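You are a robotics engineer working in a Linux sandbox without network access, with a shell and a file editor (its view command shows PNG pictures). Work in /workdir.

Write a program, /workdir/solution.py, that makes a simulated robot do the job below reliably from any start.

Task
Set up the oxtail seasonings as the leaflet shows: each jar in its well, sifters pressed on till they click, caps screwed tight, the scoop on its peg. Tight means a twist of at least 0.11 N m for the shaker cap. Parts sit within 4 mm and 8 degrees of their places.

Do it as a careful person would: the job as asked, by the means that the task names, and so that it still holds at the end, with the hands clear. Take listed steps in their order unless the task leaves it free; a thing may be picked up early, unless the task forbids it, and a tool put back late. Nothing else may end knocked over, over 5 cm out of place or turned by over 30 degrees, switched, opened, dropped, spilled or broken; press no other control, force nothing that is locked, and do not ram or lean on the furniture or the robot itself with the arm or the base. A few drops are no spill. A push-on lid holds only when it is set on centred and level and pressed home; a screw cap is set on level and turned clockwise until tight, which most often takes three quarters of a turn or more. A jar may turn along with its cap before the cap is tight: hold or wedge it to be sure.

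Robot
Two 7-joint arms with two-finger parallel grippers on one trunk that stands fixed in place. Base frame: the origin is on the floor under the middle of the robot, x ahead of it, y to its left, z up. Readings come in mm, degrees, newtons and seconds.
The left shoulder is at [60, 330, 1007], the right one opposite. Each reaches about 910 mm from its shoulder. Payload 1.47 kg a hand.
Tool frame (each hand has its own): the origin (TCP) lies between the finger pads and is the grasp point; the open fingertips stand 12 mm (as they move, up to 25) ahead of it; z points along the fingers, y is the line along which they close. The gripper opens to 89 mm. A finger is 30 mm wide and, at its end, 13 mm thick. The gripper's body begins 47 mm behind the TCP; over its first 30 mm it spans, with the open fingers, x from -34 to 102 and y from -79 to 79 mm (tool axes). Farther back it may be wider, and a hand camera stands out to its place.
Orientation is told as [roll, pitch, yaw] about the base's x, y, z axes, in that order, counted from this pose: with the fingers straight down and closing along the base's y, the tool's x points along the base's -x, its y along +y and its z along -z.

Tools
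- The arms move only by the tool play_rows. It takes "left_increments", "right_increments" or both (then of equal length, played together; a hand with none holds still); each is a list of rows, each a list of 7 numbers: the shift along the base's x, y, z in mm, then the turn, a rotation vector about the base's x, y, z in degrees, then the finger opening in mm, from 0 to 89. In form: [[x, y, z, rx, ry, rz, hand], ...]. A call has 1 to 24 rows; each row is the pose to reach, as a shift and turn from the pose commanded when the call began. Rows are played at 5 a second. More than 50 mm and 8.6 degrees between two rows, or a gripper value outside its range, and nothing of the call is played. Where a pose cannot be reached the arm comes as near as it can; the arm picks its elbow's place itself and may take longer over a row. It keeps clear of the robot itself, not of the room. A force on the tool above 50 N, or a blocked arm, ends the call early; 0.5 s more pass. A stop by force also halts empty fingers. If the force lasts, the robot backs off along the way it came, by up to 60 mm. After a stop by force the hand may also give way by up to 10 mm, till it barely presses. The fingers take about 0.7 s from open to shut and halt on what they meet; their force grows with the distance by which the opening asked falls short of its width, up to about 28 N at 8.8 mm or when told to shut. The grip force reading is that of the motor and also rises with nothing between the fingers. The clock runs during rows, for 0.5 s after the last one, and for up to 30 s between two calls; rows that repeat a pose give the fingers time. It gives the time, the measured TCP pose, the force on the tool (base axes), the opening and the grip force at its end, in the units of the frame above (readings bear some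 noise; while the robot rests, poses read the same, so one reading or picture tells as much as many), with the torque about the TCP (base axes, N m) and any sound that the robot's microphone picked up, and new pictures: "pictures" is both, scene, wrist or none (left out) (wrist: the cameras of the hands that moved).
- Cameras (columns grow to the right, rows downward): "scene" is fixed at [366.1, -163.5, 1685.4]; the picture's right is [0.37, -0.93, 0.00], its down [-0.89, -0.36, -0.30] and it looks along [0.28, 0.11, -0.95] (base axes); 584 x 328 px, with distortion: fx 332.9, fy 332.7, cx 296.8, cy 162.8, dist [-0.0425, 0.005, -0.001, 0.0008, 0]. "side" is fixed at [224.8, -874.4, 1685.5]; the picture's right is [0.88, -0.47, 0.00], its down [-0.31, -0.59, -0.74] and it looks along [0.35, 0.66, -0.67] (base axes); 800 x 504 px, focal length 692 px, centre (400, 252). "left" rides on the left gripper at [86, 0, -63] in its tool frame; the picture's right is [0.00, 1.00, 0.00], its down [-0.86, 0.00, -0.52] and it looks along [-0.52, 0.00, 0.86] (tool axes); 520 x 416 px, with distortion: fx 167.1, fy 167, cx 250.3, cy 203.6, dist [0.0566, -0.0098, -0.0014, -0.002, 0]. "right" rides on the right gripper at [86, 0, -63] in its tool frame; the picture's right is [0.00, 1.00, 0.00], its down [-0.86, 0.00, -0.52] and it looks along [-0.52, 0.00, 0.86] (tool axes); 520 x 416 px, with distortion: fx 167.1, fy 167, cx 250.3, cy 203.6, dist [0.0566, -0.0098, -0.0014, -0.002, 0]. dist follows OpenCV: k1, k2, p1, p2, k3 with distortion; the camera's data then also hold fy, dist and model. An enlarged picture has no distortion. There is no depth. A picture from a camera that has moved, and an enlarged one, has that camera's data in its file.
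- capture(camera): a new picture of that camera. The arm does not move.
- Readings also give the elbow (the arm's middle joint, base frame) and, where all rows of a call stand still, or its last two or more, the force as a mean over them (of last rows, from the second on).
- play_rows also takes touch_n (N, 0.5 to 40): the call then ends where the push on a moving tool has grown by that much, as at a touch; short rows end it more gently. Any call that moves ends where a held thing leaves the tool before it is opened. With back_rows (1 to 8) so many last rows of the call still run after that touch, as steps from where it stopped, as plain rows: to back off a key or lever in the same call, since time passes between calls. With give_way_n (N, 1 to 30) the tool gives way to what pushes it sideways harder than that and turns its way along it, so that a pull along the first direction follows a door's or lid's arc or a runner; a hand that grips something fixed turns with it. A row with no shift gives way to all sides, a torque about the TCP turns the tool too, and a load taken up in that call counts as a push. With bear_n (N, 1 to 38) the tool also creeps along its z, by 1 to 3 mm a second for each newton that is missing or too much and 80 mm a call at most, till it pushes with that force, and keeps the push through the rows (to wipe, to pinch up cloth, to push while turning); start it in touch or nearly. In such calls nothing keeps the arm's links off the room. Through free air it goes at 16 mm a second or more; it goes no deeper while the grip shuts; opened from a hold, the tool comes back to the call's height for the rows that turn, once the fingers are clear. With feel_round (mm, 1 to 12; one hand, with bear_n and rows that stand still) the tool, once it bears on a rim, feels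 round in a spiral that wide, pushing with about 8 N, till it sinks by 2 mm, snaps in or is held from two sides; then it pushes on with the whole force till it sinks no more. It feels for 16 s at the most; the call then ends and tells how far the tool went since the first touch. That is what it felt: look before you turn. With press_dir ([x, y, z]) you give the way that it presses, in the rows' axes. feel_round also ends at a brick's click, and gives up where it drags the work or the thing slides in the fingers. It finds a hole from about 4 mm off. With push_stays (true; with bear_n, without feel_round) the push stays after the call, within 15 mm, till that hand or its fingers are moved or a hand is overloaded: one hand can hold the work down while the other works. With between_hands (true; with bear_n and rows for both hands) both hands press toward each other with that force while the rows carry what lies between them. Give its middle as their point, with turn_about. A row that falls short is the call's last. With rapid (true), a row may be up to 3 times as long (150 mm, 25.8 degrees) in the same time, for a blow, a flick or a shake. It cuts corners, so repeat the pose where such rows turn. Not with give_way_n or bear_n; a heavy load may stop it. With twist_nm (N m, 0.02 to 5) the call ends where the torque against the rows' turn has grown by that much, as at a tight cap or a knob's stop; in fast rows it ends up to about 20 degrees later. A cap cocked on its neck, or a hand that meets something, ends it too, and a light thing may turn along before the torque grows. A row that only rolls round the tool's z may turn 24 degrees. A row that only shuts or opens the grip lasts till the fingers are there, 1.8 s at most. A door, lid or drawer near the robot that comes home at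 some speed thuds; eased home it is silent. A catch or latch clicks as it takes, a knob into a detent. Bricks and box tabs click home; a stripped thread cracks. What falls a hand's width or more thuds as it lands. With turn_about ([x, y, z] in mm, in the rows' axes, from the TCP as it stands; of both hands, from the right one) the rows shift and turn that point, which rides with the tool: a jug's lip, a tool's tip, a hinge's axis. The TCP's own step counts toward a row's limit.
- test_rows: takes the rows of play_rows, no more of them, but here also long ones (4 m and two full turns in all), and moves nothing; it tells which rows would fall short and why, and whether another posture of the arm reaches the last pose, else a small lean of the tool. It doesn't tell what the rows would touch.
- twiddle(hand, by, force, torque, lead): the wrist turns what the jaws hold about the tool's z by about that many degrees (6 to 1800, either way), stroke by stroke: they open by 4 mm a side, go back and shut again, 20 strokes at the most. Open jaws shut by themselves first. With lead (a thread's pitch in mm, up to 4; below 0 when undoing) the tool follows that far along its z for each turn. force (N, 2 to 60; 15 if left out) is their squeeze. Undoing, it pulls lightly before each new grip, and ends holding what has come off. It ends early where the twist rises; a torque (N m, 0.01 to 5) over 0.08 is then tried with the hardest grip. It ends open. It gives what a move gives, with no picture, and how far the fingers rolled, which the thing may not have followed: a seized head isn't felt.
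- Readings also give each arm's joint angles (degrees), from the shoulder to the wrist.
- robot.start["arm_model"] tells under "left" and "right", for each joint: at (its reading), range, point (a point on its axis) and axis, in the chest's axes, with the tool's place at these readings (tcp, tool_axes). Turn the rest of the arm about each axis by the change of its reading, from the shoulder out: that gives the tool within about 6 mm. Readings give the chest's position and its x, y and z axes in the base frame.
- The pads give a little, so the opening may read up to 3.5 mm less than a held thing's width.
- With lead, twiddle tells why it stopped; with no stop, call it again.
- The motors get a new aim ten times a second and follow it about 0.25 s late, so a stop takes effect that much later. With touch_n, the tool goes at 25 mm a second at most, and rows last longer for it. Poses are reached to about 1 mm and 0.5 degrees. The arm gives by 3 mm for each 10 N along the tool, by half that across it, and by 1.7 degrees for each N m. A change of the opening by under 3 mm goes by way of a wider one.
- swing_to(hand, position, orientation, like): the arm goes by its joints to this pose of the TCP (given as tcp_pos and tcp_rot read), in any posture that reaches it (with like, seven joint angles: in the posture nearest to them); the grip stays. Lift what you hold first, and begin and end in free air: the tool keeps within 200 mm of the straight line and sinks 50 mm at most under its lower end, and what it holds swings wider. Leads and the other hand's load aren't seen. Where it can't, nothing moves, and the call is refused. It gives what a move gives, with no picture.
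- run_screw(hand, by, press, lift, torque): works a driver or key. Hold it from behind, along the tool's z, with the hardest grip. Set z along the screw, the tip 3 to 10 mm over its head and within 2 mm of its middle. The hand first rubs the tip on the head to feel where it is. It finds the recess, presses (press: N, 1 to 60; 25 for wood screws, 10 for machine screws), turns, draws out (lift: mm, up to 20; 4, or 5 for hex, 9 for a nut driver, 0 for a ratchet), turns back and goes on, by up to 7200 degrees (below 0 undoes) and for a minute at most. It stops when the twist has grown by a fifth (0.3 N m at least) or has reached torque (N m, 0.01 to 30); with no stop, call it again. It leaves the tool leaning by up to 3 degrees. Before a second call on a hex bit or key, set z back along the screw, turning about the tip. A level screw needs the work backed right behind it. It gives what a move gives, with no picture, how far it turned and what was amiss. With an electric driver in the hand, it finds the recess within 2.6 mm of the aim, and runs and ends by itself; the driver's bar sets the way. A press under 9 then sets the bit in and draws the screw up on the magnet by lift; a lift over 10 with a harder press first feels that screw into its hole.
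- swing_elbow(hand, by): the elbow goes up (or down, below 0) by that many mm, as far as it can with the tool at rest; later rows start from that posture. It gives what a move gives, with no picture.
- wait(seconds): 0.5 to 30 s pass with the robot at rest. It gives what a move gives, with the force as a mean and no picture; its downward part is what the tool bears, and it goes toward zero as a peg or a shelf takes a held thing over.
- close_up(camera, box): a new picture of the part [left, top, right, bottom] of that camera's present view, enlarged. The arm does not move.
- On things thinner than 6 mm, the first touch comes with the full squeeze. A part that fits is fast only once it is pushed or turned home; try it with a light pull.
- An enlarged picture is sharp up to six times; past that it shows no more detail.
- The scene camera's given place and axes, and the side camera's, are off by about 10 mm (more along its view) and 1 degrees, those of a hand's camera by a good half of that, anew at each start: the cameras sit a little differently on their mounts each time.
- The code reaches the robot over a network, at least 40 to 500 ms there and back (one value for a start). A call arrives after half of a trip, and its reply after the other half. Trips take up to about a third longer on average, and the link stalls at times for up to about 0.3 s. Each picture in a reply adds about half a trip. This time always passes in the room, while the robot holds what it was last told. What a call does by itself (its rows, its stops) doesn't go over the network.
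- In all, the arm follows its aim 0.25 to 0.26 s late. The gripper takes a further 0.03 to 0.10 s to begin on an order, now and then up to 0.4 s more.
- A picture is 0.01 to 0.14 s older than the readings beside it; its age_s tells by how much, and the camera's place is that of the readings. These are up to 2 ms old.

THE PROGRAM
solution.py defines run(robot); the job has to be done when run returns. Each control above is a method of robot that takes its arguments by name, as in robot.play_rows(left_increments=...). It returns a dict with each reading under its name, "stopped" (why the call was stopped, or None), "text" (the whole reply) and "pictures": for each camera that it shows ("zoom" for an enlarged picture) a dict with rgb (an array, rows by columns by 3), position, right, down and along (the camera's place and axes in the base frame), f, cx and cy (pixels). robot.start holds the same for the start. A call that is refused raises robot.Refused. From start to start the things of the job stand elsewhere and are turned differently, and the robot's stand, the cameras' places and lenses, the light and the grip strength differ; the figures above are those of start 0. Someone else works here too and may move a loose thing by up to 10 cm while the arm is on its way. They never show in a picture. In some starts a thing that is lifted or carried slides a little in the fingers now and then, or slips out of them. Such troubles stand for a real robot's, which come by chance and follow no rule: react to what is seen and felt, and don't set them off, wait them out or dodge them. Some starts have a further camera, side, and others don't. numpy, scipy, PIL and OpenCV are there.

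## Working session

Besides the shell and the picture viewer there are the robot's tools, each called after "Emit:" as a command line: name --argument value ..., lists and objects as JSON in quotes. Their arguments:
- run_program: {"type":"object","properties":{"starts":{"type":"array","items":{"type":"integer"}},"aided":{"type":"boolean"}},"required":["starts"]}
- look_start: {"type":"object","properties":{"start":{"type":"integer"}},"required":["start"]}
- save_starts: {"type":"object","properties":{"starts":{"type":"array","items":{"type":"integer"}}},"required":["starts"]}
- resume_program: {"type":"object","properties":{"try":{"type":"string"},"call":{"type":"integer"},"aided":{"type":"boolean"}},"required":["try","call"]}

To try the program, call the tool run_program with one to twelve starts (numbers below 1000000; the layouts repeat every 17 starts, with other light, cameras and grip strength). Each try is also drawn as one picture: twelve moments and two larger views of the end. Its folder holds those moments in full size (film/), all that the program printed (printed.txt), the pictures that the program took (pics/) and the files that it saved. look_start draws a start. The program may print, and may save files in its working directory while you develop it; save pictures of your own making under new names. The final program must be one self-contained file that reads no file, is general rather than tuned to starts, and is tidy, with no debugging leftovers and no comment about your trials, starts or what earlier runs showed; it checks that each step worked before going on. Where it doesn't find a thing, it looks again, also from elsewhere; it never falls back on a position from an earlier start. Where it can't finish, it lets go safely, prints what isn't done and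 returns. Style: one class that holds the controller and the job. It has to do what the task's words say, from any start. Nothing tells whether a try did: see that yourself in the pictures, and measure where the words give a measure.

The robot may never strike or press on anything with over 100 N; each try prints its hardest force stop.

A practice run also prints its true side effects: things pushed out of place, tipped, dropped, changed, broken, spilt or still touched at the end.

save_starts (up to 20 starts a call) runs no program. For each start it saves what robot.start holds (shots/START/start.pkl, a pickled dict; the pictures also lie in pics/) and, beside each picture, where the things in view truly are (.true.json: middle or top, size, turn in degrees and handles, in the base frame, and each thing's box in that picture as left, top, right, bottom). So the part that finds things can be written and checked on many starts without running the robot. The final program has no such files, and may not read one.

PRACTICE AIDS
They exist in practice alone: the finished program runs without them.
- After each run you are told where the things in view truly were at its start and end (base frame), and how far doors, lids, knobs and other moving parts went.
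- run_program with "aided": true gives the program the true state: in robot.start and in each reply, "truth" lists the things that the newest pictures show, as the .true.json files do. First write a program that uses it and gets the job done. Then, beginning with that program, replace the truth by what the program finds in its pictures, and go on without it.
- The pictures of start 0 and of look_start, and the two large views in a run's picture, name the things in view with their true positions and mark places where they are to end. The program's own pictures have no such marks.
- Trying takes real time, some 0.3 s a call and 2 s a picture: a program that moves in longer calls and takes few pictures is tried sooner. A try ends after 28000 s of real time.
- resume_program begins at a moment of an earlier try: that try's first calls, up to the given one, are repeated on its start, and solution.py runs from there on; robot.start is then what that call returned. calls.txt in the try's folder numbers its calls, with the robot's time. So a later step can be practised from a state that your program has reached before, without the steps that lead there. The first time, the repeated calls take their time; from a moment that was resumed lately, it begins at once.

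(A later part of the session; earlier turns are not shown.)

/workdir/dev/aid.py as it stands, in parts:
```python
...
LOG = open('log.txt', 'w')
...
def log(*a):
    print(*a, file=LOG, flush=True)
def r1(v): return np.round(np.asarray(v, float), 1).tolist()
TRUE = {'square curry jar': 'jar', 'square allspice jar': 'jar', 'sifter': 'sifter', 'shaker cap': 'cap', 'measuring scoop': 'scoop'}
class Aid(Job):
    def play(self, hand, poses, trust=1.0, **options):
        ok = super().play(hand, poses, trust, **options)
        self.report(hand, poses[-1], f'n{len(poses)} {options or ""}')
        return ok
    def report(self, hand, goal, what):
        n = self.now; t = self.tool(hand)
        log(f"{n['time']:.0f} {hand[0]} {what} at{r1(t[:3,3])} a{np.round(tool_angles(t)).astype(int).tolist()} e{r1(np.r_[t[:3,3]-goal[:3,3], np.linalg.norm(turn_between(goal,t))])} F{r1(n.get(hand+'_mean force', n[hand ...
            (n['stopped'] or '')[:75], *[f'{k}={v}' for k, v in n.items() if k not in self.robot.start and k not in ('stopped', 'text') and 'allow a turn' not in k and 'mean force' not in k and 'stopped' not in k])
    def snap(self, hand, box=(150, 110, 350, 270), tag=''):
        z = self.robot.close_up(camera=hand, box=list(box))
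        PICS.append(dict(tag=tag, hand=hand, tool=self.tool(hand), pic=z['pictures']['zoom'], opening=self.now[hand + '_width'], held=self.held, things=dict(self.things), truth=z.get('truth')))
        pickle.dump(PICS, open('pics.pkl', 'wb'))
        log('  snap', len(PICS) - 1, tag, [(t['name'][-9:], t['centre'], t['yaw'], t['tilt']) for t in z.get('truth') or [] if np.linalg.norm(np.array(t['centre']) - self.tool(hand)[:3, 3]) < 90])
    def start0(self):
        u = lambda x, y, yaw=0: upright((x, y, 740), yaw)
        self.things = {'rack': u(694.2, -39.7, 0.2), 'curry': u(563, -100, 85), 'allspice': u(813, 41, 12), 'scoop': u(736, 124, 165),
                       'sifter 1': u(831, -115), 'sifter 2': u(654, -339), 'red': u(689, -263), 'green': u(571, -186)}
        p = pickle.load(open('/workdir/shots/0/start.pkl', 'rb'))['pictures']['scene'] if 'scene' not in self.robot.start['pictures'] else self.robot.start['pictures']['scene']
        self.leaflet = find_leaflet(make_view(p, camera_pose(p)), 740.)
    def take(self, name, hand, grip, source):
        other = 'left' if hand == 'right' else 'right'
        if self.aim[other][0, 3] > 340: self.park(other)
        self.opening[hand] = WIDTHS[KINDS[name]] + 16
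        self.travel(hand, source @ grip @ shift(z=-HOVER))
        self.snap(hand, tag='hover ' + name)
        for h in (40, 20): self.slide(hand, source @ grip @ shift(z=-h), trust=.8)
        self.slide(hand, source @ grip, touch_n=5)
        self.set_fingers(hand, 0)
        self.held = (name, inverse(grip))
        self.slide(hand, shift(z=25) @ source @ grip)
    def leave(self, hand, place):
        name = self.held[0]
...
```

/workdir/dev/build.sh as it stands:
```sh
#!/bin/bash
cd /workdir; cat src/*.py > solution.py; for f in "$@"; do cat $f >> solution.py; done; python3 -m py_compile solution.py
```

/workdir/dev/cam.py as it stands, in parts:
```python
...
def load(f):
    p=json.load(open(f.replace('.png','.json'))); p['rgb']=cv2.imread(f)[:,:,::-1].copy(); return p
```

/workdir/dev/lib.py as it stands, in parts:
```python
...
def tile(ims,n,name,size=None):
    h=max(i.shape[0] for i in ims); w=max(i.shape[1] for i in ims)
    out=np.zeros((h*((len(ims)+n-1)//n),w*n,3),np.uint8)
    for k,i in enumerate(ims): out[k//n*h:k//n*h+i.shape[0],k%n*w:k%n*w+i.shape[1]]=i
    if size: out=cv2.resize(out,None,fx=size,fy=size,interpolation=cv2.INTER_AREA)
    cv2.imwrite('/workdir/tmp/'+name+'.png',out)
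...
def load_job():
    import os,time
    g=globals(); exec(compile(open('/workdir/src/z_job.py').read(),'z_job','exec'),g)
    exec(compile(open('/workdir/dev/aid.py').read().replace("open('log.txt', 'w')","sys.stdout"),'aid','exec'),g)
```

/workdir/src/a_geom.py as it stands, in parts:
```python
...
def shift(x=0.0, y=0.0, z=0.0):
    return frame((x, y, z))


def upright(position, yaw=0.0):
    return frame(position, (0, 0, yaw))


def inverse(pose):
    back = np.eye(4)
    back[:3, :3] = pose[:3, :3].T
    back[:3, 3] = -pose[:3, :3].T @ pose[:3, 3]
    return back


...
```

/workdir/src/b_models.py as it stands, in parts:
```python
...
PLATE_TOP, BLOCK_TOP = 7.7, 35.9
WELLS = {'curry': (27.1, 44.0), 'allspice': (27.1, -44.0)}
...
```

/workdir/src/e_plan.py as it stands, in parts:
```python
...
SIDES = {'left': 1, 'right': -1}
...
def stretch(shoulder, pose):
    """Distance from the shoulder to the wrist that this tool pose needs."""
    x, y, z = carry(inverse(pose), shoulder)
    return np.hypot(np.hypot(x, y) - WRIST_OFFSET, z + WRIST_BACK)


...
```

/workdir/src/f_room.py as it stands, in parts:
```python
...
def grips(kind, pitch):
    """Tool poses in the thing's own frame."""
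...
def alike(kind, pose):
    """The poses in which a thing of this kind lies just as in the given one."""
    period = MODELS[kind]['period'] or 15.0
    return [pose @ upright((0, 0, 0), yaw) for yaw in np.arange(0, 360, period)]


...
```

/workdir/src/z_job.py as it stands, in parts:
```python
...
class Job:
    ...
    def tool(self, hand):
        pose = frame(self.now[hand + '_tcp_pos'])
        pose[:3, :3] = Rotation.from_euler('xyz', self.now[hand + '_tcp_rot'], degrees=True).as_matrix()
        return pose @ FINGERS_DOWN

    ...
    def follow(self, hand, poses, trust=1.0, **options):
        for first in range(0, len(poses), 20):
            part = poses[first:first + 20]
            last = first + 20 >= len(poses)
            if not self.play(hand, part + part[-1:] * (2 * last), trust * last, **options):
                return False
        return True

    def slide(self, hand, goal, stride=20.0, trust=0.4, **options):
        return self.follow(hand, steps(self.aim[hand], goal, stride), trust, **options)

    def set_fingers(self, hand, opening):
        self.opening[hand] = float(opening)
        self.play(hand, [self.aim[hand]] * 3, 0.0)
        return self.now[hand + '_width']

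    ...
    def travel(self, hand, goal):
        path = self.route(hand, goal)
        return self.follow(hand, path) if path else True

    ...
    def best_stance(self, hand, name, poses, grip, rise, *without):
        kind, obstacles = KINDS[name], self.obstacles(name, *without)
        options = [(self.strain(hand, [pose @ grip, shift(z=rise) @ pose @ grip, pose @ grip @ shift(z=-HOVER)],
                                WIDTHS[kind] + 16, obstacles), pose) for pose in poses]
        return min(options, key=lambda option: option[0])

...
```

```bash
cd /workdir && cat $(ls -d runs/* | tail -1)/log.txt | cut -c1-250 | tr -d ' ' 
```

```text
allspice20.151807436952815left[-168.0,-35.0,0.0][-179.8,-35.0,0.0]0.05214365799999987
5rn13at[320.4,-500.7,1058.9]a[-60,0,0]e[0.4,-0.7,-1.1,0.3]F[-0.3,-0.5,0.3]T[-0.01,0.02,0.05]w89.0g0.1
10ln20at[675.1,54.7,1061.5]a[116,-21,0]e[0.1,1.4,0.1,0.2]F[-0.4,0.3,0.2]T[0.01,0.01,0.02]w61.9g0.1
15ln20at[777.9,35.7,858.5]a[-168,-35,0]e[-1.4,1.9,1.4,0.1]F[0.1,0.4,-0.4]T[-0.03,-0.01,-0.04]w61.9g0.1
snap0hoverallspice[('spicejar',[813.0,41.0,790.0],12.0,0)]
18ln4at[792.5,34.0,839.5]a[-168,-35,0]e[1.9,-2.2,-1.3,0.1]F[0.5,0.4,-0.3]T[-0.02,0.02,0.0]w61.9g0.0
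19ln3at[802.5,37.8,823.4]a[-168,-35,0]e[0.7,-0.8,-1.0,0.1]F[0.6,0.0,-0.5]T[-0.02,0.0,0.02]w61.9g0.0
21ln3{'touch_n':5}at[813.2,40.7,807.3]a[-168,-35,0]e[0.2,-0.3,-0.7,0.1]F[0.1,-0.1,-0.3]T[0.03,0.0,0.0]w61.9g0.0
23ln3at[813.3,40.7,808.0]a[-168,-35,0]e[0.2,-0.2,0.3,0.5]F[0.0,-0.1,0.1]T[-0.04,0.02,0.01]w46.0g27.8
25ln4at[813.2,40.4,833.4]a[-168,-35,0]e[0.2,-0.6,0.4,0.4]F[0.0,0.4,-1.3]T[0.01,-0.01,0.0]w46.0g28.1
28ln11at[720.2,-82.6,874.2]a[-180,-35,0]e[-1.3,1.0,-1.5,0.3]F[0.1,0.1,-1.6]T[-0.01,-0.04,-0.02]w46.0g27.6
29ln3at[721.8,-83.3,864.3]a[180,-35,0]e[0.3,0.3,0.6,0.3]F[0.3,0.0,-2.2]T[0.02,0.01,-0.02]w46.0g27.6
31ln3at[720.5,-83.8,856.9]a[180,-35,0]e[-1.0,-0.2,1.2,0.3]F[-0.1,-0.0,-1.5]T[-0.01,-0.01,-0.03]w46.0g27.8
32ln3at[721.6,-83.9,849.3]a[-179,-35,0]e[0.1,-0.3,0.6,0.5]F[0.2,-0.2,-1.7]T[-0.01,0.02,0.01]w46.0g27.9
snap1heldallspice[('spicejar',[721.0,-84.0,832.0],1.0,0)]
36ln4{'touch_n':6}at[722.5,-83.3,816.0]a[-180,-35,0]e[1.0,0.3,3.3,0.2]F[-4.5,1.0,2.8]T[0.02,-0.02,-0.02]w46.0g27.8stoppedinrow4(lefthand):theforceonthetoolchangedbyasmuchasw
37ln3at[722.5,-83.3,816.0]a[-180,-35,0]e[0.0,0.0,0.0,0.0]F[-0.0,-0.0,-0.1]T[0.02,0.02,0.0]w62.5g0.0
39ln5at[688.0,-84.6,866.1]a[-180,-35,0]e[-0.1,-1.4,1.0,0.1]F[-0.1,0.0,0.5]T[0.02,0.02,-0.02]w62.5g0.1
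snap2leftallspice[('spicejar',[722.0,-83.0,798.0],0.0,0)]
curry14.584005996408727left[85.0,-15.0,0.0][-179.8,-15.0,0.0]0.3260527689999999
45ln21at[564.1,-82.9,865.6]a[85,-15,0]e[-0.3,1.6,-0.4,0.1]F[0.2,0.2,-0.4]T[0.04,-0.01,0.03]w62.5g0.0
snap3hovercurry[('curryjar',[563.0,-100.0,790.0],85.0,0)]
48ln4at[563.6,-89.4,845.2]a[85,-15,0]e[-0.3,0.3,-1.4,0.1]F[0.0,0.2,-0.0]T[-0.01,0.02,0.02]w62.5g0.1
49ln3at[564.1,-96.0,827.3]a[85,-15,0]e[0.6,-1.2,-0.0,0.4]F[0.5,0.0,-0.5]T[-0.05,0.0,-0.02]w62.5g0.0
51ln3{'touch_n':5}at[564.0,-99.9,807.9]a[85,-15,0]e[1.0,0.1,-0.1,0.2]F[-0.4,-0.0,-0.1]T[-0.01,0.0,-0.02]w62.5g0.1
53ln3at[564.1,-100.0,808.0]a[85,-15,0]e[0.7,-0.0,0.0,0.1]F[0.1,0.0,-0.2]T[0.0,0.02,0.01]w45.8g27.8
55ln4at[562.7,-100.5,834.1]a[85,-15,0]e[-0.3,-0.5,1.1,0.1]F[-0.1,0.1,-1.6]T[0.01,-0.01,-0.01]w45.8g28.0
60ln20at[721.4,5.4,926.4]a[180,-15,0]e[0.3,1.0,0.7,0.6]F[-0.2,0.2,-0.4]T[0.01,0.0,0.02]w45.8g27.5
62ln4at[720.8,6.4,874.8]a[-180,-15,0]e[-0.3,2.0,-0.9,0.2]F[0.2,-0.3,-2.1]T[-0.02,0.03,0.0]w45.8g28.1
63ln3at[721.6,3.4,863.2]a[180,-15,0]e[0.5,-1.0,-0.5,0.4]F[0.0,0.0,-1.9]T[-0.03,-0.01,-0.03]w45.8g28.5
65ln3at[722.1,3.9,855.9]a[-179,-15,0]e[1.0,-0.5,0.2,0.3]F[0.1,0.1,-1.9]T[-0.03,-0.01,-0.02]w45.8g27.9
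66ln3at[721.1,4.3,849.3]a[-179,-15,0]e[-0.0,-0.1,0.6,0.3]F[0.1,-0.1,-1.7]T[-0.03,0.01,-0.03]w45.8g27.4
snap4heldcurry[('curryjar',[721.0,4.0,832.0],-179.0,0)]
69ln4{'touch_n':6}at[720.3,4.2,816.1]a[180,-15,0]e[-0.8,-0.2,3.4,0.4]F[0.2,0.3,-1.7]T[0.0,0.03,-0.04]w45.8g27.7stoppedinrow3(lefthand):theforceonthetoolchangedbyasmuchasw
71ln3at[720.3,4.1,816.2]a[180,-15,0]e[0.0,-0.1,0.1,0.0]F[0.1,0.1,0.0]T[-0.03,-0.02,0.02]w62.3g0.1
73ln5at[704.0,2.9,875.6]a[180,-15,0]e[-0.9,-1.0,1.5,0.0]F[-0.4,-0.2,0.6]T[-0.05,-0.01,0.0]w62.3g0.1
snap5leftcurry[('curryjar',[720.0,4.0,798.0],-180.0,0)]
sifter121.754311635104685right[-150.0,-25.0,0.0][-179.8,-25.0,0.0]0.17666027599999978
79ln20at[429.8,358.9,1057.2]a[94,-4,0]e[0.1,0.9,-2.8,0.1]F[-0.1,0.2,0.3]T[0.02,-0.01,-0.03]w62.3g0.0
81ln8at[320.8,500.9,1057.8]a[60,0,0]e[0.8,0.9,-2.2,0.2]F[-0.2,0.5,-0.1]T[-0.02,0.0,0.02]w62.3g0.0
86rn20at[797.4,-130.2,982.0]a[-150,-25,0]e[2.2,1.5,1.5,0.2]F[0.2,0.1,0.4]T[0.02,-0.01,-0.03]w54.0g0.0
88rn6at[809.7,-127.0,822.2]a[-150,-25,0]e[1.4,1.1,-1.6,0.2]F[0.4,-0.2,-0.4]T[0.0,0.0,0.0]w54.0g0.0
snap6hoversifter1[('sifter',[831.0,-115.0,744.0],-103.0,0)]
90rn3at[814.3,-124.9,806.1]a[-150,-25,0]e[-1.3,-1.0,0.4,0.2]F[-0.1,0.1,-0.3]T[-0.03,-0.01,-0.01]w54.0g0.0
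92rn4at[821.6,-120.2,788.0]a[-150,-25,0]e[-1.3,-0.5,0.4,0.4]F[0.1,0.2,-0.1]T[0.0,-0.04,0.01]w54.0g0.0
94rn4{'touch_n':5}at[831.5,-115.4,769.4]a[-150,-25,0]e[1.3,0.0,-0.1,0.3]F[0.4,0.2,0.2]T[0.01,-0.01,-0.01]w54.0g0.0
96rn3at[831.5,-115.2,769.6]a[-150,-25,0]e[0.8,0.2,0.2,0.2]F[-0.1,0.2,-0.1]T[0.02,0.0,-0.03]w36.9g28.1
98rn4at[831.3,-116.4,795.3]a[-150,-25,0]e[1.1,-1.0,0.8,0.3]F[0.1,-0.3,0.0]T[0.0,0.03,0.01]w36.9g27.7
101rn13at[720.3,4.3,909.3]a[-180,-25,0]e[0.0,-0.1,-1.4,0.2]F[-0.4,0.0,0.0]T[-0.01,0.0,0.0]w36.9g28.0
103rn3at[721.0,4.2,898.7]a[-180,-25,0]e[0.7,-0.2,0.0,0.2]F[0.4,0.4,0.0]T[0.02,-0.01,0.02]w36.9g27.9
104rn3at[719.8,4.9,890.8]a[180,-25,0]e[-0.5,0.5,0.1,0.5]F[0.1,-0.0,-0.0]T[-0.02,-0.01,-0.03]w36.9g27.8
106rn3at[720.6,4.9,884.7]a[-180,-25,0]e[0.3,0.5,1.0,0.3]F[0.0,-0.1,0.3]T[0.03,0.04,0.0]w36.9g28.0
snap7heldsifter1[('curryjar',[720.0,4.0,798.0],-180.0,0),('sifter',[720.0,5.0,860.0],-133.0,1)]
108rn7{'touch_n':3}at[720.4,4.2,872.1]a[-180,-25,0]e[0.1,-0.2,6.4,0.2]F[-0.9,-0.5,-1.2]T[-0.07,0.01,0.01]w36.9g28.5stoppedinrow6(righthand):theforceonthetoolchangedbyasmuchasheard=snap
110rn3at[720.5,4.4,872.1]a[-180,-25,0]e[0.1,0.2,1.5,0.1]F[0.2,0.3,1.4]T[-0.01,0.06,-0.03]w36.9g27.3
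111rn3at[720.9,4.7,872.0]a[-180,-25,0]e[0.5,0.5,2.9,0.1]F[-1.9,-0.1,4.8]T[-0.1,0.09,0.01]w36.9g27.8
113rn3at[720.9,4.7,872.0]a[-180,-25,0]e[0.5,0.5,4.4,0.1]F[-1.6,-0.1,6.0]T[-0.11,0.1,0.0]w36.9g27.6
114rn3at[720.9,4.7,872.0]a[-180,-25,0]e[0.5,0.5,5.9,0.1]F[-1.4,-0.5,6.9]T[-0.15,0.13,-0.01]w36.9g28.1
116rn3at[720.9,4.6,871.9]a[-179,-25,0]e[0.5,0.4,7.3,0.2]F[-2.7,-1.2,9.4]T[-0.14,0.18,0.04]w36.9g28.4
117rn3at[720.9,4.5,871.8]a[-179,-25,0]e[0.5,0.3,8.7,0.4]F[-2.3,0.5,10.8]T[-0.1,0.12,-0.01]w36.9g28.2
119rn3at[720.9,4.5,871.8]a[-179,-26,0]e[0.5,0.3,10.2,0.5]F[-1.6,-0.2,12.2]T[-0.12,0.1,0.01]w36.9g28.0
120rn3at[721.0,4.6,871.8]a[-180,-26,0]e[0.6,0.4,11.7,0.6]F[-2.3,-0.3,13.1]T[-0.13,0.13,0.02]w36.9g28.1
snap8pressedsifter1[('curryjar',[721.0,5.0,798.0],180.0,0),('sifter',[721.0,5.0,847.0],-133.0,0)]
122rn3at[720.9,4.7,872.5]a[-180,-26,0]e[-0.1,0.1,-0.3,0.4]F[0.2,0.2,-0.7]T[-0.02,0.0,-0.03]w36.9g28.1
124rn3at[721.1,4.7,873.5]a[-180,-26,0]e[0.1,0.1,0.8,0.2]F[-0.0,-0.1,-0.5]T[-0.03,-0.05,-0.01]w53.8g0.1
126rn5at[695.0,3.1,925.9]a[-180,-26,0]e[0.2,-1.3,-0.8,0.2]F[0.1,-0.3,-0.1]T[0.0,-0.01,0.01]w53.8g0.1
snap9leftsifter1[('sifter',[722.0,5.0,847.0],-133.0,0)]
sifter27.810826897583278right[75.0,-5.0,0.0][-164.8,-5.0,0.0]0.3948454510000001
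132rn20at[655.5,-332.5,860.6]a[75,-5,0]e[-0.4,-0.6,1.1,0.1]F[0.0,0.2,-0.4]T[-0.01,0.01,-0.01]w53.8g0.1
134rn3at[655.7,-332.4,826.4]a[75,-5,0]e[-0.2,-0.5,0.0,0.1]F[0.2,-0.2,-0.3]T[-0.02,0.0,0.01]w53.8g0.1
snap10hoversifter2[('sifter',[654.0,-339.0,744.0],106.0,0)]
136rn3at[656.5,-332.1,807.0]a[75,-5,0]e[1.1,1.5,0.6,0.1]F[0.0,-0.1,0.0]T[0.0,0.0,-0.01]w53.8g0.1
137rn4at[654.4,-334.0,785.9]a[75,-5,0]e[-0.6,1.3,-0.6,0.1]F[0.3,-0.1,-0.1]T[-0.03,0.03,0.01]w53.8g0.0
139rn3{'touch_n':5}at[653.2,-336.2,766.8]a[75,-5,0]e[-1.3,0.8,0.2,0.1]F[0.1,-0.2,0.0]T[0.0,-0.01,0.03]w53.8g0.1
141rn3at[653.2,-336.2,766.9]a[75,-5,0]e[-0.8,0.5,0.2,0.1]F[0.0,-0.1,-0.2]T[-0.02,-0.04,0.01]w38.1g27.9
143rn4at[655.1,-337.0,790.3]a[75,-5,0]e[0.6,-0.0,-1.3,0.1]F[0.1,0.2,0.1]T[-0.01,0.0,-0.02]w38.1g28.1
148rn20at[703.8,-145.5,909.2]a[166,-5,0]e[-0.2,-1.1,1.4,0.5]F[0.1,0.3,-0.3]T[-0.01,-0.01,-0.03]w38.1g28.0
150rn7at[718.5,-83.9,909.4]a[-165,-5,0]e[-0.9,0.3,1.6,0.4]F[0.4,-0.0,-0.2]T[-0.03,0.03,-0.04]w38.1g28.1
152rn3at[720.6,-84.7,896.1]a[-165,-5,0]e[1.2,-0.5,0.3,0.4]F[0.0,0.1,-0.0]T[-0.02,0.02,-0.01]w38.1g28.0
153rn3at[718.5,-83.8,888.2]a[-165,-5,0]e[-0.9,0.4,0.4,0.4]F[0.0,-0.0,-0.3]T[-0.04,0.0,0.01]w38.1g28.0
154rn3at[719.8,-84.7,881.4]a[-165,-5,0]e[0.4,-0.5,0.6,0.4]F[-0.1,0.0,0.1]T[0.0,-0.02,0.03]w38.1g28.0
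snap11heldsifter2[('spicejar',[722.0,-83.0,798.0],0.0,0),('sifter',[722.0,-84.0,859.0],-133.0,0)]
157rn7{'touch_n':3}at[719.4,-84.1,869.1]a[-165,-5,0]e[-0.0,0.1,6.3,0.2]F[-0.5,0.2,-1.0]T[0.09,0.02,0.01]w38.1g27.8stoppedinrow5(righthand):theforceonthetoolchangedbyasmuchasheard=snap
158rn3at[719.5,-84.6,869.0]a[-165,-5,0]e[0.1,-0.5,1.4,0.2]F[-1.4,1.2,1.8]T[0.11,0.03,0.02]w38.1g27.6
160rn3at[719.6,-84.6,868.9]a[-165,-5,0]e[0.2,-0.5,2.8,0.3]F[-2.3,1.7,4.9]T[0.11,0.1,0.0]w38.1g28.3
162rn3at[719.9,-84.5,869.0]a[-165,-5,0]e[0.5,-0.4,4.4,0.2]F[-4.4,-0.1,6.4]T[0.1,0.18,-0.02]w38.1g28.1
163rn3at[720.3,-84.6,868.9]a[-165,-5,0]e[0.9,-0.5,5.8,0.3]F[-4.4,0.1,8.6]T[0.09,0.12,-0.03]w38.1g28.0
164rn3at[720.4,-84.6,868.9]a[-165,-5,0]e[1.0,-0.5,7.3,0.4]F[-5.0,-0.0,11.3]T[0.07,0.14,-0.02]w38.1g27.9
166rn3at[720.5,-84.5,868.9]a[-165,-5,0]e[1.1,-0.4,8.8,0.4]F[-5.0,-0.8,12.5]T[0.07,0.15,-0.02]w38.1g27.9
168rn3at[721.0,-84.4,869.0]a[-165,-5,0]e[1.6,-0.3,10.4,0.5]F[-6.7,-0.3,14.9]T[0.07,0.13,-0.06]w38.1g27.6
169rn3at[721.1,-84.4,869.0]a[-165,-5,0]e[1.7,-0.3,11.9,0.7]F[-5.6,-0.1,17.3]T[0.07,0.15,-0.05]w38.1g28.1
snap12pressedsifter2[('spicejar',[723.0,-84.0,799.0],0.0,1),('sifter',[724.0,-84.0,847.0],-133.0,1)]
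171rn3at[721.7,-84.6,869.2]a[-165,-5,0]e[0.6,-0.2,-0.8,0.2]F[-2.9,0.6,3.3]T[0.04,0.11,-0.03]w38.1g27.9
173rn3at[721.5,-84.8,869.2]a[-165,-5,0]e[0.2,-0.3,-0.5,0.1]F[-0.1,0.0,0.1]T[0.03,0.02,0.02]w54.3g0.0
175rn5at[716.0,-86.5,928.4]a[-165,-6,0]e[0.1,-0.4,-1.0,0.3]F[-0.2,0.5,0.3]T[0.0,-0.05,0.0]w54.3g0.0
snap13leftsifter2[('sifter',[721.0,-84.0,847.0],-133.0,0)]
```

```bash
cd /workdir && python3 - <<'E'
s=open('dev/aid.py').read()
s=s.replace("class Aid(Job):\n","""class Aid(Job):
    def __init__(self, robot):
        if 'arm_model' not in robot.start:
            s0 = pickle.load(open('/workdir/shots/0/start.pkl', 'rb'))
            robot.start = {**s0, **robot.start, 'pictures': s0['pictures']}
        super().__init__(robot)
        self.opening = {h: min(89., round(robot.start[h + '_width'])) for h in SIDES}
    quiet = False
""").replace("        self.report(hand, poses[-1]","        if not self.quiet or not ok or self.now.get('heard'): self.report(hand, poses[-1]").replace("print(*a, file=LOG, flush=True)","print(' '.join(map(str, a)).replace(', ', ','), file=LOG, flush=True)").replace("(n['stopped'] or '')[:75]","(n['stopped'] or '')[8:110]")
s=s.replace("        other = 'left' if hand","        self.quiet = True\n        other = 'left' if hand").replace("        self.slide(hand, shift(z=25) @ source @ grip)\n","        self.quiet = False\n        self.slide(hand, shift(z=25) @ source @ grip)\n")
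open('dev/aid.py','w').write(s)
E
cat > dev/e2.py <<'E'


def run(robot):
    j = Aid(robot); j.start0()
    for n, s in (('curry', 'sifter 1'), ('allspice', 'sifter 2')):
        j.things[n] = j.things['rack'] @ shift(*WELLS[n], PLATE_TOP); j.things[s] = j.things[n] @ shift(z=94.8)
    name, jar = 'red', 'curry'
    hand = 'right'; grip = grips('cap', -18)[0]
    _, source = j.best_stance(hand, name, alike('cap', j.things[name]), grip, 25)
    j.take(name, hand, grip, source)
    axis = j.things[jar][:3, 3]
    A, B = 250, 160
    at = lambda spin, z: upright((axis[0], axis[1], z), spin) @ grip
    log([round(stretch(j.shoulder[hand], at(s, 835))) for s in (A, B)])
    j.quiet = True
    j.travel(hand, at(A, 885))
    for z in (872, 864, 857): j.slide(hand, at(A, z), trust=.8)
    j.quiet = False
    j.snap(hand, tag='held red')
    j.slide(hand, at(A, 825), 4, touch_n=4)
    z = (j.tool(hand) @ inverse(grip))[2, 3]; log('cap foot', z)
    j.snap(hand, tag='on')
    j.slide(hand, at(A, z - 3), trust=0)
    done = 0
    for stroke in range(6):
        spin = A
        while spin > B:
            tq = -j.now[hand + '_torque'][2]
            step = 6 if abs(tq) > 0.1 else 30
            j.follow(hand, [at(s, z - 3) for s in np.arange(spin - 6, spin - step - 1, -6)], 0)
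            spin -= step; done += step
            log('  turned', done)
            if j.now.get('heard') or abs(j.now[hand + '_torque'][2]) > 1.0: break
        j.snap(hand, tag='stroke')
        if j.now.get('heard') or abs(tq) > 0.5: break
        j.quiet = True
        z = (j.tool(hand) @ inverse(grip))[2, 3]
        j.slide(hand, at(spin, z), trust=0)
        j.set_fingers(hand, 60)
        j.follow(hand, [at(s, z) for s in np.arange(spin + 6, A + 1, 6)], 0)
        j.set_fingers(hand, 0)
        j.quiet = False
    j.set_fingers(hand, 62)
E
dev/build.sh dev/aid.py dev/e2.py; tail -3 runs/010_start0/calls.txt | cut -c1-150
```

```text
90 173.2 s play_rows
91 175.1 s play_rows
92 175.5 s close_up
```

Emit:
resume_program --try "010_start0" --call 91 --aided true

```text
start 0: the program ran to its end; ended at 314 s after 68 calls; force stops 0; side effects: none; picture: runs/011_start0/film.png
truly, at the start (base frame, mm): square curry jar middle [563.0, -100.0, 790.0], turned 85.0 degrees; square allspice jar middle [813.0, 41.0, 790.0], turned 12.0 degrees; measuring scoop middle [736.0, 124.0, 749.0], turned 165.0 degrees; sifter middle [831.0, -115.0, 744.0], turned -103.0 degrees; shaker cap middle [689.0, -263.0, 751.0], turned -156.0 degrees; sifter middle [654.0, -339.0, 744.0], turned 106.0 degrees; shaker cap middle [571.0, -186.0, 751.0], turned 116.0 degrees
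truly, at the end (base frame, mm): square curry jar middle [721.0, 4.0, 798.0], turned -180.0 degrees; square allspice jar middle [721.0, -84.0, 798.0], turned 0.0 degrees; measuring scoop middle [736.0, 124.0, 749.0], turned 165.0 degrees; sifter middle [721.0, 4.0, 847.0], turned 178.0 degrees; shaker cap middle [721.0, 4.0, 847.0], turned -150.0 degrees; sifter middle [721.0, -84.0, 847.0], turned -133.0 degrees; shaker cap middle [571.0, -186.0, 751.0], turned 116.0 degrees; leaflet middle [989.0, -88.0, 873.0], turned -91.0 degrees; pepper sauce pot middle [595.0, 590.0, 756.0], turned -90.0 degrees
```

```bash
cd /workdir && cat $(ls -d runs/* | tail -1)/log.txt | cut -c1-250 
```

```text
  snap 0 hover red [('haker cap',[689.0,-263.0,751.0],-156.0,0)]
188 r n4  at[689.9,-255.5,794.3] a[90,-18,0] e[0.9,0.3,-1.4,0.4] F[-0.2,-0.2,0.3] T[-0.03,-0.01,0.0] w46.1 g27.9 
[613,617]
  snap 1 held red [('curry jar',[722.0,5.0,798.0],180.0,0),('sifter',[722.0,5.0,847.0],-134.0,0),('haker cap',[722.0,2.0,869.0],4.0,0)]
204 r n10 {'touch_n': 4} at[719.9,-1.6,880.4] a[-110,-18,0] e[1.2,0.7,24.7,0.4] F[0.8,-0.4,0.1] T[0.01,-0.01,-0.01] w46.1 g28.1 in row 5 (right hand): the force on the tool changed by as much as was asked; the commanded pose now l
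cap foot 849.7622731153522
  snap 2 on [('curry jar',[722.0,5.0,798.0],-180.0,0),('sifter',[722.0,5.0,847.0],-134.0,0),('haker cap',[722.0,4.0,863.0],4.0,0),('sifter',[721.0,-84.0,847.0],-133.0,0)]
206 r n3  at[719.0,-1.7,880.7] a[-110,-18,0] e[0.3,0.6,3.2,0.3] F[0.7,-0.1,3.6] T[0.09,-0.04,-0.02] w46.1 g28.2 
208 r n7  at[715.4,0.0,880.5] a[-140,-18,0] e[-0.3,0.2,3.0,0.5] F[0.7,1.4,4.1] T[0.06,-0.1,0.03] w46.1 g27.9 
  turned 30
210 r n7  at[713.7,2.6,880.5] a[-170,-18,-1] e[-0.4,-0.6,3.0,0.6] F[0.2,0.9,4.9] T[0.02,-0.11,0.0] w46.1 g27.5 
  turned 60
213 r n7  at[713.9,6.1,880.7] a[160,-18,0] e[-0.5,-0.7,3.2,0.5] F[0.3,0.8,4.0] T[0.05,-0.11,-0.01] w46.1 g27.5 
  turned 90
  snap 3 stroke [('curry jar',[722.0,4.0,799.0],180.0,0),('sifter',[722.0,4.0,847.0],-135.0,0),('haker cap',[719.0,4.0,863.0],-86.0,0)]
224 r n3  at[722.1,-6.8,895.2] a[-116,-18,1] e[4.1,-4.8,17.5,0.9] F[0.7,-6.5,18.5] T[-0.12,0.08,0.09] w6.2 g27.3 
  turned 96
226 r n7  at[718.6,-5.6,895.9] a[-146,-19,0] e[3.4,-6.0,18.2,0.7] F[-3.9,-7.0,20.7] T[-0.22,0.23,-0.11] w5.3 g26.8 
  turned 126
228 r n3  at[718.2,-5.0,896.2] a[-152,-18,0] e[3.4,-6.0,18.5,0.4] F[-3.2,-7.3,20.5] T[-0.04,-0.02,0.09] w4.0 g26.1 
  turned 132
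230 r n7  at[717.3,-2.1,897.6] a[178,-18,0] e[3.3,-6.7,19.9,0.4] F[-5.4,-8.6,23.9] T[-0.15,0.23,0.0] w1.7 g25.4 
  turned 162
232 r n7  at[716.6,1.3,898.6] a[148,-18,0] e[1.5,-6.9,20.9,0.5] F[-6.4,-10.9,26.5] T[-0.05,0.39,0.02] w0.7 g23.0 
  turned 192
  snap 4 stroke [('sifter',[722.0,12.0,848.0],180.0,5),('haker cap',[722.0,16.0,854.0],-151.0,28)]
235 r n4  at[712.2,8.4,895.1] a[148,-17,0] e[-2.9,0.2,-3.5,0.5] F[0.1,1.0,-1.5] T[0.01,0.0,0.0] w0.1 g22.9 in row 4 (right hand): the held thing left the tool; the commanded pose is now the measured one
246 r n7  at[716.0,-0.3,894.9] a[-140,-18,0] e[0.3,-0.1,-0.7,0.3] F[-0.0,-0.2,0.0] T[0.01,0.0,0.01] w0.0 g21.7 
  turned 222
248 r n7  at[714.0,3.6,896.0] a[-170,-18,0] e[-0.1,0.4,0.4,0.3] F[0.1,-0.4,0.0] T[0.0,-0.01,-0.01] w0.0 g21.2 
  turned 252
250 r n7  at[714.3,7.0,895.6] a[160,-18,0] e[-0.1,0.2,-0.0,0.3] F[-0.2,-0.3,0.4] T[0.03,0.01,0.01] w0.0 g21.0 
  turned 282
  snap 5 stroke [('sifter',[722.0,4.0,847.0],178.0,0),('haker cap',[722.0,4.0,847.0],-153.0,0)]
263 r n7  at[715.1,-1.1,891.1] a[-140,-18,0] e[-0.6,-0.9,-1.5,0.3] F[-0.3,-0.1,0.1] T[-0.01,-0.03,0.01] w0.0 g18.1 
  turned 312
265 r n7  at[714.6,3.5,892.4] a[-170,-18,0] e[0.5,0.3,-0.2,0.3] F[-0.1,-0.1,0.3] T[-0.01,-0.03,0.0] w0.0 g18.3 
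  turned 342
267 r n7  at[714.7,6.5,892.2] a[160,-18,0] e[0.3,-0.3,-0.4,0.3] F[0.1,-0.2,-0.1] T[0.02,-0.01,-0.01] w0.0 g18.6 
  turned 372
  snap 6 stroke [('sifter',[722.0,4.0,847.0],178.0,0),('haker cap',[722.0,4.0,847.0],-153.0,0)]
280 r n7  at[715.3,-0.5,889.7] a[-140,-18,0] e[-0.4,-0.3,0.5,0.3] F[0.4,0.3,0.3] T[-0.02,-0.02,0.01] w0.0 g21.4 
  turned 402
282 r n7  at[713.1,2.1,889.2] a[-170,-18,0] e[-1.0,-1.1,0.0,0.3] F[-0.1,-0.0,-0.0] T[-0.03,-0.01,0.0] w0.0 g21.0 
  turned 432
284 r n7  at[714.7,6.9,889.5] a[160,-18,0] e[0.3,0.1,0.3,0.2] F[-0.0,-0.1,-0.4] T[-0.03,-0.01,0.01] w0.0 g21.1 
  turned 462
  snap 7 stroke [('sifter',[722.0,4.0,847.0],178.0,0),('haker cap',[722.0,4.0,847.0],-153.0,0)]
297 r n7  at[715.4,-1.1,886.4] a[-140,-18,0] e[-0.3,-0.9,-0.1,0.2] F[-0.2,0.1,0.1] T[-0.01,-0.02,0.01] w0.2 g21.3 
  turned 492
299 r n7  at[714.7,2.4,886.5] a[-170,-18,0] e[0.6,-0.8,-0.0,0.3] F[0.0,-0.2,0.6] T[0.0,0.0,0.01] w0.2 g21.8 
  turned 522
302 r n7  at[714.1,6.0,886.3] a[160,-18,0] e[-0.3,-0.8,-0.2,0.3] F[-0.1,-0.8,2.5] T[-0.05,0.01,-0.05] w0.2 g21.8 
  turned 552
  snap 8 stroke [('curry jar',[722.0,4.0,799.0],179.0,0),('sifter',[722.0,5.0,847.0],177.0,0),('haker cap',[722.0,5.0,847.0],-155.0,0)]
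314 r n3  at[719.2,-2.9,886.6] a[-110,-18,0] e[0.5,-0.6,0.3,0.2] F[-0.1,-0.2,0.3] T[-0.04,0.01,-0.03] w61.8 g0.1 
```

```bash
cd /workdir && cat > /tmp/t.py <<'E'
exec(open('/workdir/dev/lib.py').read())
A=pickle.load(open('runs/010_start0/pics.pkl','rb')); B=pickle.load(open('runs/011_start0/pics.pkl','rb'))
ims=[A[i]['pic']['rgb'][:,:,::-1].copy() for i in (1,4,7,11,12)]+[B[i]['pic']['rgb'][:,:,::-1].copy() for i in (0,1,2,8)]
print([i.shape for i in ims])
tile(ims,3,'a',0.66)
E
python3 /tmp/t.py
```

```text
[(417, 520, 3), (417, 520, 3), (417, 520, 3), (417, 520, 3), (417, 520, 3), (417, 520, 3), (417, 520, 3), (417, 520, 3), (417, 520, 3)]
```

View /workdir/tmp/a.png

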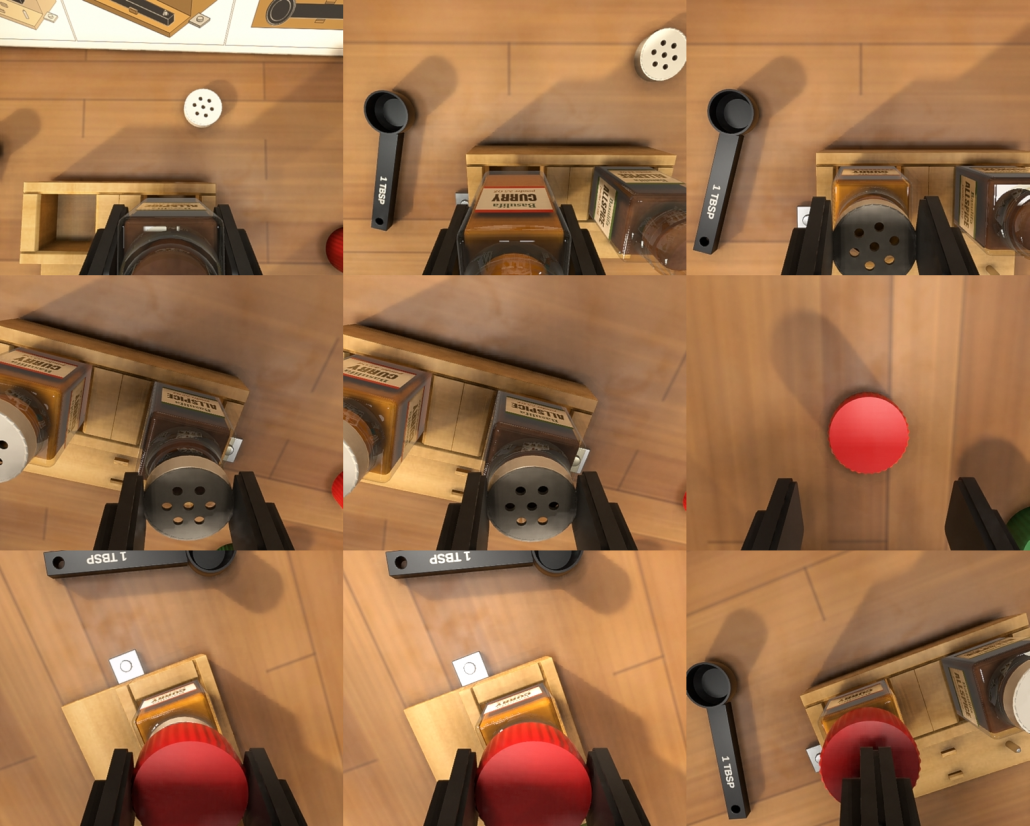

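```bash
cd /workdir && grep -n -E " (19[0-9]|20[0-9])\.[0-9] s" runs/011_start0/calls.txt | tr '\n' ';'; cat > dev/e2.py <<'E'


def run(robot):
    j = Aid(robot); j.start0()
    for n, s in (('curry', 'sifter 1'), ('allspice', 'sifter 2')):
        j.things[n] = j.things['rack'] @ shift(*WELLS[n], PLATE_TOP); j.things[s] = j.things[n] @ shift(z=94.8)
    name, jar = 'red', 'curry'
    hand = 'right'; grip = grips('cap', -18)[0]; j.opening[hand] = 0.
    j.play(hand, [j.aim[hand]] * 3, bear_n=6, feel_round=6, press_dir=[0, 0, -1])
    log(j.now['text'][:900])
    cap = j.tool(hand) @ inverse(grip); axis = cap[:3, 3]; z = axis[2]; log('cap', r1(axis))
    j.snap(hand, (150, 150, 350, 310), tag='on')
    if z > 845: return
    A, B = 250, 160
    at = lambda spin, z: upright((axis[0], axis[1], z), spin) @ grip
    j.slide(hand, at(A, z - 3), trust=0)
    done = 0
    for stroke in range(6):
        spin = A
        while spin > B:
            tq = -j.now[hand + '_torque'][2]
            step = 6 if abs(tq) > 0.1 else 30
            j.follow(hand, [at(s, z - 3) for s in np.arange(spin - 6, spin - step - 1, -6)], 0)
            spin -= step; done += step
            log('  turned', done)
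            if j.now.get('heard') or abs(j.now[hand + '_torque'][2]) > 1.0: break
        j.snap(hand, tag='stroke')
        if j.now.get('heard') or abs(tq) > 0.5: break
        j.quiet = True
        z = (j.tool(hand) @ inverse(grip))[2, 3]
        j.slide(hand, at(spin, z), trust=0)
        j.set_fingers(hand, 60)
        j.follow(hand, [at(s, z) for s in np.arange(spin + 6, A + 1, 6)], 0)
        if j.set_fingers(hand, 0) < 40: break
        j.quiet = False
    j.set_fingers(hand, 62)
E
dev/build.sh dev/aid.py dev/e2.py
```

```text
100:100 192.9 s play_rows;101:101 196.6 s play_rows;102:102 198.1 s play_rows;103:103 199.5 s play_rows;104:104 201.3 s play_rows;105:105 201.7 s close_up;106:106 203.7 s play_rows;107:107 204.1 s close_up;108:108 205.8 s play_rows;109:109 208.1 s play_rows;
```

Emit:
resume_program --try "011_start0" --call 106 --aided true

```text
start 0: the program crashed; ended at 282 s after 31 calls; force stops 0; side effects: sh curry is still touched; sh curry cap is still touched; picture: runs/012_start0/film.png
truly, at the start (base frame, mm): square curry jar middle [563.0, -100.0, 790.0], turned 85.0 degrees; square allspice jar middle [813.0, 41.0, 790.0], turned 12.0 degrees; measuring scoop middle [736.0, 124.0, 749.0], turned 165.0 degrees; sifter middle [831.0, -115.0, 744.0], turned -103.0 degrees; shaker cap middle [689.0, -263.0, 751.0], turned -156.0 degrees; sifter middle [654.0, -339.0, 744.0], turned 106.0 degrees; shaker cap middle [571.0, -186.0, 751.0], turned 116.0 degrees
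truly, at the end (base frame, mm): square curry jar middle [718.0, 1.0, 802.0], turned 180.0 degrees; square allspice jar middle [721.0, -84.0, 798.0], turned 0.0 degrees; measuring scoop middle [736.0, 124.0, 749.0], turned 165.0 degrees; sifter middle [714.0, -3.0, 850.0], turned -134.0 degrees; shaker cap middle [714.0, -3.0, 847.0], turned -7.0 degrees; sifter middle [721.0, -84.0, 847.0], turned -133.0 degrees; shaker cap middle [571.0, -186.0, 751.0], turned 116.0 degrees; leaflet middle [989.0, -88.0, 873.0], turned -91.0 degrees; pepper sauce pot middle [595.0, 590.0, 756.0], turned -90.0 degrees
Traceback (most recent call last):
  File "solution.py", line 829, in run
    j.follow(hand, [at(s, z - 3) for s in np.arange(spin - 6, spin - step - 1, -6)], 0)
    ~~~~~~~~^^^^^^^^^^^^^^^^^^^^^^^^^^^^^^^^^^^^^^^^^^^^^^^^^^^^^^^^^^^^^^^^^^^^^^^^^^^
  File "solution.py", line 666, in follow
    if not self.play(hand, part + part[-1:] * (2 * last), trust * last, **options):
           ~~~~~~~~~^^^^^^^^^^^^^^^^^^^^^^^^^^^^^^^^^^^^^^^^^^^^^^^^^^^^^^^^^^^^^^
  File "solution.py", line 770, in play
    ok = super().play(hand, poses, trust, **options)
  File "solution.py", line 658, in play
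    self.now = self.robot.play_rows(**{hand + '_increments': rows}, **options)
               ~~~~~~~~~~~~~~~~~~~~^^^^^^^^^^^^^^^^^^^^^^^^^^^^^^^^^^^^^^^^^^^
Refused: row 1 steps farther than a row can; nothing moved
```

```bash
cd /workdir && cat $(ls -d runs/* | tail -1)/log.txt | cut -c1-420 | grep -v -E "^(left_|chest|right_(joint|elbow|tcp))"
```

```text
223 r n3 {'bear_n': 6,'feel_round': 6,'press_dir': [0,0,-1]} at[720.7,1.1,865.8] a[-111,-18,0] e[2.4,3.4,0.7,1.0] F[0.2,-0.4,5.8] T[0.15,-0.12,0.03] w46.0 g27.6  the right tool went since the first touch=[2.4,3.4,0.4]
time: 222.6
right_force: [0.4,0.1,2.8]
right_mean force: [0.18,-0.37,5.83]
right_torque: [0.15,-0.12,0.03]
right_width: 46.0
right_grasp_force: 27.6
right joints allow a turn about the tool's z of: [240.0,-120.0]
the right tool went since the first touch: [2.4,3.4,0.4]
cap [723.3,8.1,835.2]
  snap 0 on [('curry jar',[722.0,6.0,799.0],-180.0,2),('sifter',[723.0,7.0,848.0],-134.0,2),('haker cap',[723.0,7.0,848.0],2.0,2),('sifter',[721.0,-84.0,847.0],-133.0,0)]
225 r n3  at[721.4,2.1,865.9] a[-110,-18,0] e[0.6,0.8,3.0,0.3] F[-2.1,-0.4,7.9] T[0.15,-0.01,0.01] w46.0 g27.7 
227 r n7  at[719.4,2.5,865.8] a[-140,-18,0] e[1.6,-1.0,2.9,0.3] F[-1.4,-1.3,6.4] T[0.02,-0.11,0.02] w46.0 g27.7 
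  turned 30
229 r n7  at[717.6,3.9,864.8] a[-170,-18,0] e[1.4,-2.9,1.9,0.3] F[-0.2,-2.4,6.7] T[-0.07,-0.19,0.0] w46.0 g27.7 
  turned 60
232 r n7  at[717.1,6.9,864.4] a[160,-18,0] e[0.5,-3.6,1.5,0.5] F[-1.7,-2.9,6.7] T[-0.23,-0.02,0.0] w46.0 g27.9 
  turned 90
  snap 1 stroke [('curry jar',[722.0,5.0,799.0],179.0,1),('sifter',[723.0,5.0,847.0],-135.0,1),('haker cap',[723.0,5.0,847.0],-87.0,1)]
244 r n7  at[718.3,2.0,860.2] a[-139,-18,0] e[0.5,-1.5,-1.2,0.8] F[0.7,-0.2,3.3] T[-0.09,-0.2,0.01] w46.0 g28.2 
  turned 120
246 r n7  at[717.1,4.3,860.0] a[-170,-18,0] e[0.9,-2.5,-1.4,0.5] F[-0.0,-2.0,2.9] T[-0.28,-0.03,0.01] w46.0 g27.6 
  turned 150
249 r n7  at[717.5,6.7,859.7] a[160,-18,0] e[0.9,-3.8,-1.7,0.6] F[-0.0,-3.9,3.2] T[-0.22,0.09,0.02] w46.0 g28.0 
  turned 180
  snap 2 stroke [('curry jar',[721.0,5.0,799.0],-180.0,0),('sifter',[721.0,5.0,847.0],-134.0,0),('haker cap',[721.0,5.0,846.0],-177.0,0)]
261 r n7  at[718.1,2.2,855.4] a[-139,-18,0] e[0.3,-1.3,-1.3,0.6] F[-1.8,-1.8,4.2] T[-0.02,0.0,-0.03] w45.9 g27.8 
  turned 210
264 r n7  at[717.1,4.2,855.1] a[-170,-18,0] e[0.9,-2.6,-1.6,0.4] F[0.2,-2.6,2.8] T[-0.22,-0.04,0.0] w45.9 g27.8 
  turned 240
266 r n7  at[717.4,6.9,854.7] a[160,-18,0] e[0.8,-3.6,-2.0,0.4] F[-1.7,-4.1,4.7] T[-0.22,0.02,0.0] w45.9 g27.4 
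  turned 270
  snap 3 stroke [('curry jar',[722.0,5.0,798.0],-180.0,0),('sifter',[722.0,5.0,847.0],-134.0,0),('haker cap',[722.0,5.0,845.0],93.0,0)]
279 r n7  at[724.4,7.1,854.4] a[-138,-19,0] e[6.6,3.6,2.7,2.2] F[16.7,7.2,2.6] T[0.22,-0.41,0.71] w55.9 g28.2 
  turned 300
280 r n3  at[726.4,7.7,855.1] a[-144,-20,0] e[9.1,3.6,3.4,2.5] F[25.8,9.3,1.0] T[0.41,-0.41,0.73] w55.1 g27.7 
  turned 306
282 r n3  at[730.1,6.9,858.6] a[-148,-20,1] e[13.1,2.2,6.9,4.4] F[35.0,11.7,0.2] T[-0.17,-0.21,0.06] w44.1 g27.9 in row 3 (right hand): the held thing left the tool; the commanded pose is now the measured one
  turned 312
```

```bash
cd /workdir && cat > dev/e2.py <<'E'


def run(robot):
    j = Aid(robot); j.start0()
    for n, s in (('curry', 'sifter 1'), ('allspice', 'sifter 2')):
        j.things[n] = j.things['rack'] @ shift(*WELLS[n], PLATE_TOP); j.things[s] = j.things[n] @ shift(z=94.8)
    hand = 'right'; grip = grips('cap', -18)[0]; j.opening[hand] = 0.
    A, B = 250, 160
    at = lambda spin, z: upright((721.4, 4.4, z), spin) @ grip
    z = 833
    j.slide(hand, at(A, z), trust=0)
    done = 0
    for stroke in range(7):
        spin = A
        while spin > B:
            tq = -j.now[hand + '_torque'][2]
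            step = 3 if abs(tq) > 0.06 else 90 if done < 270 else 6
            j.follow(hand, [at(s, z) for s in np.linspace(spin, spin - step, (step + 5) // 6 + 1)[1:]], 0)
            spin -= step; done += step
            log('  turned', done)
            if j.now['stopped'] or j.now.get('heard') or abs(j.now[hand + '_torque'][2]) > 1.0: break
        j.snap(hand, tag='stroke')
        if j.now['stopped'] or j.now.get('heard') or abs(tq) > 0.5: break
        j.quiet = True
        j.set_fingers(hand, 60)
        z = 834.5
        j.follow(hand, [at(s, z) for s in np.arange(spin + 6, A + 1, 6)], 0)
        if j.set_fingers(hand, 0) < 40: break
        j.quiet = False
    j.set_fingers(hand, 62)
E
dev/build.sh dev/aid.py dev/e2.py; grep -E " 22[0-9]\.[0-9] s" runs/012_start0/calls.txt
```

```text
107 222.6 s play_rows
108 223.0 s close_up
109 224.7 s play_rows
110 227.0 s play_rows
111 229.3 s play_rows
```

Emit:
resume_program --try "012_start0" --call 107 --aided true

```text
start 0: the program ran to its end; ended at 411 s after 107 calls; force stops 0; side effects: none; picture: runs/013_start0/film.png
truly, at the start (base frame, mm): square curry jar middle [563.0, -100.0, 790.0], turned 85.0 degrees; square allspice jar middle [813.0, 41.0, 790.0], turned 12.0 degrees; measuring scoop middle [736.0, 124.0, 749.0], turned 165.0 degrees; sifter middle [831.0, -115.0, 744.0], turned -103.0 degrees; shaker cap middle [689.0, -263.0, 751.0], turned -156.0 degrees; sifter middle [654.0, -339.0, 744.0], turned 106.0 degrees; shaker cap middle [571.0, -186.0, 751.0], turned 116.0 degrees
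truly, at the end (base frame, mm): square curry jar middle [721.0, 4.0, 798.0], turned 178.0 degrees; square allspice jar middle [721.0, -84.0, 798.0], turned 0.0 degrees; measuring scoop middle [736.0, 124.0, 749.0], turned 165.0 degrees; sifter middle [721.0, 4.0, 847.0], turned -136.0 degrees; shaker cap middle [721.0, 4.0, 843.0], turned -178.0 degrees; sifter middle [721.0, -84.0, 847.0], turned -133.0 degrees; shaker cap middle [571.0, -186.0, 751.0], turned 116.0 degrees; leaflet middle [989.0, -88.0, 873.0], turned -91.0 degrees; pepper sauce pot middle [595.0, 590.0, 756.0], turned -90.0 degrees
```

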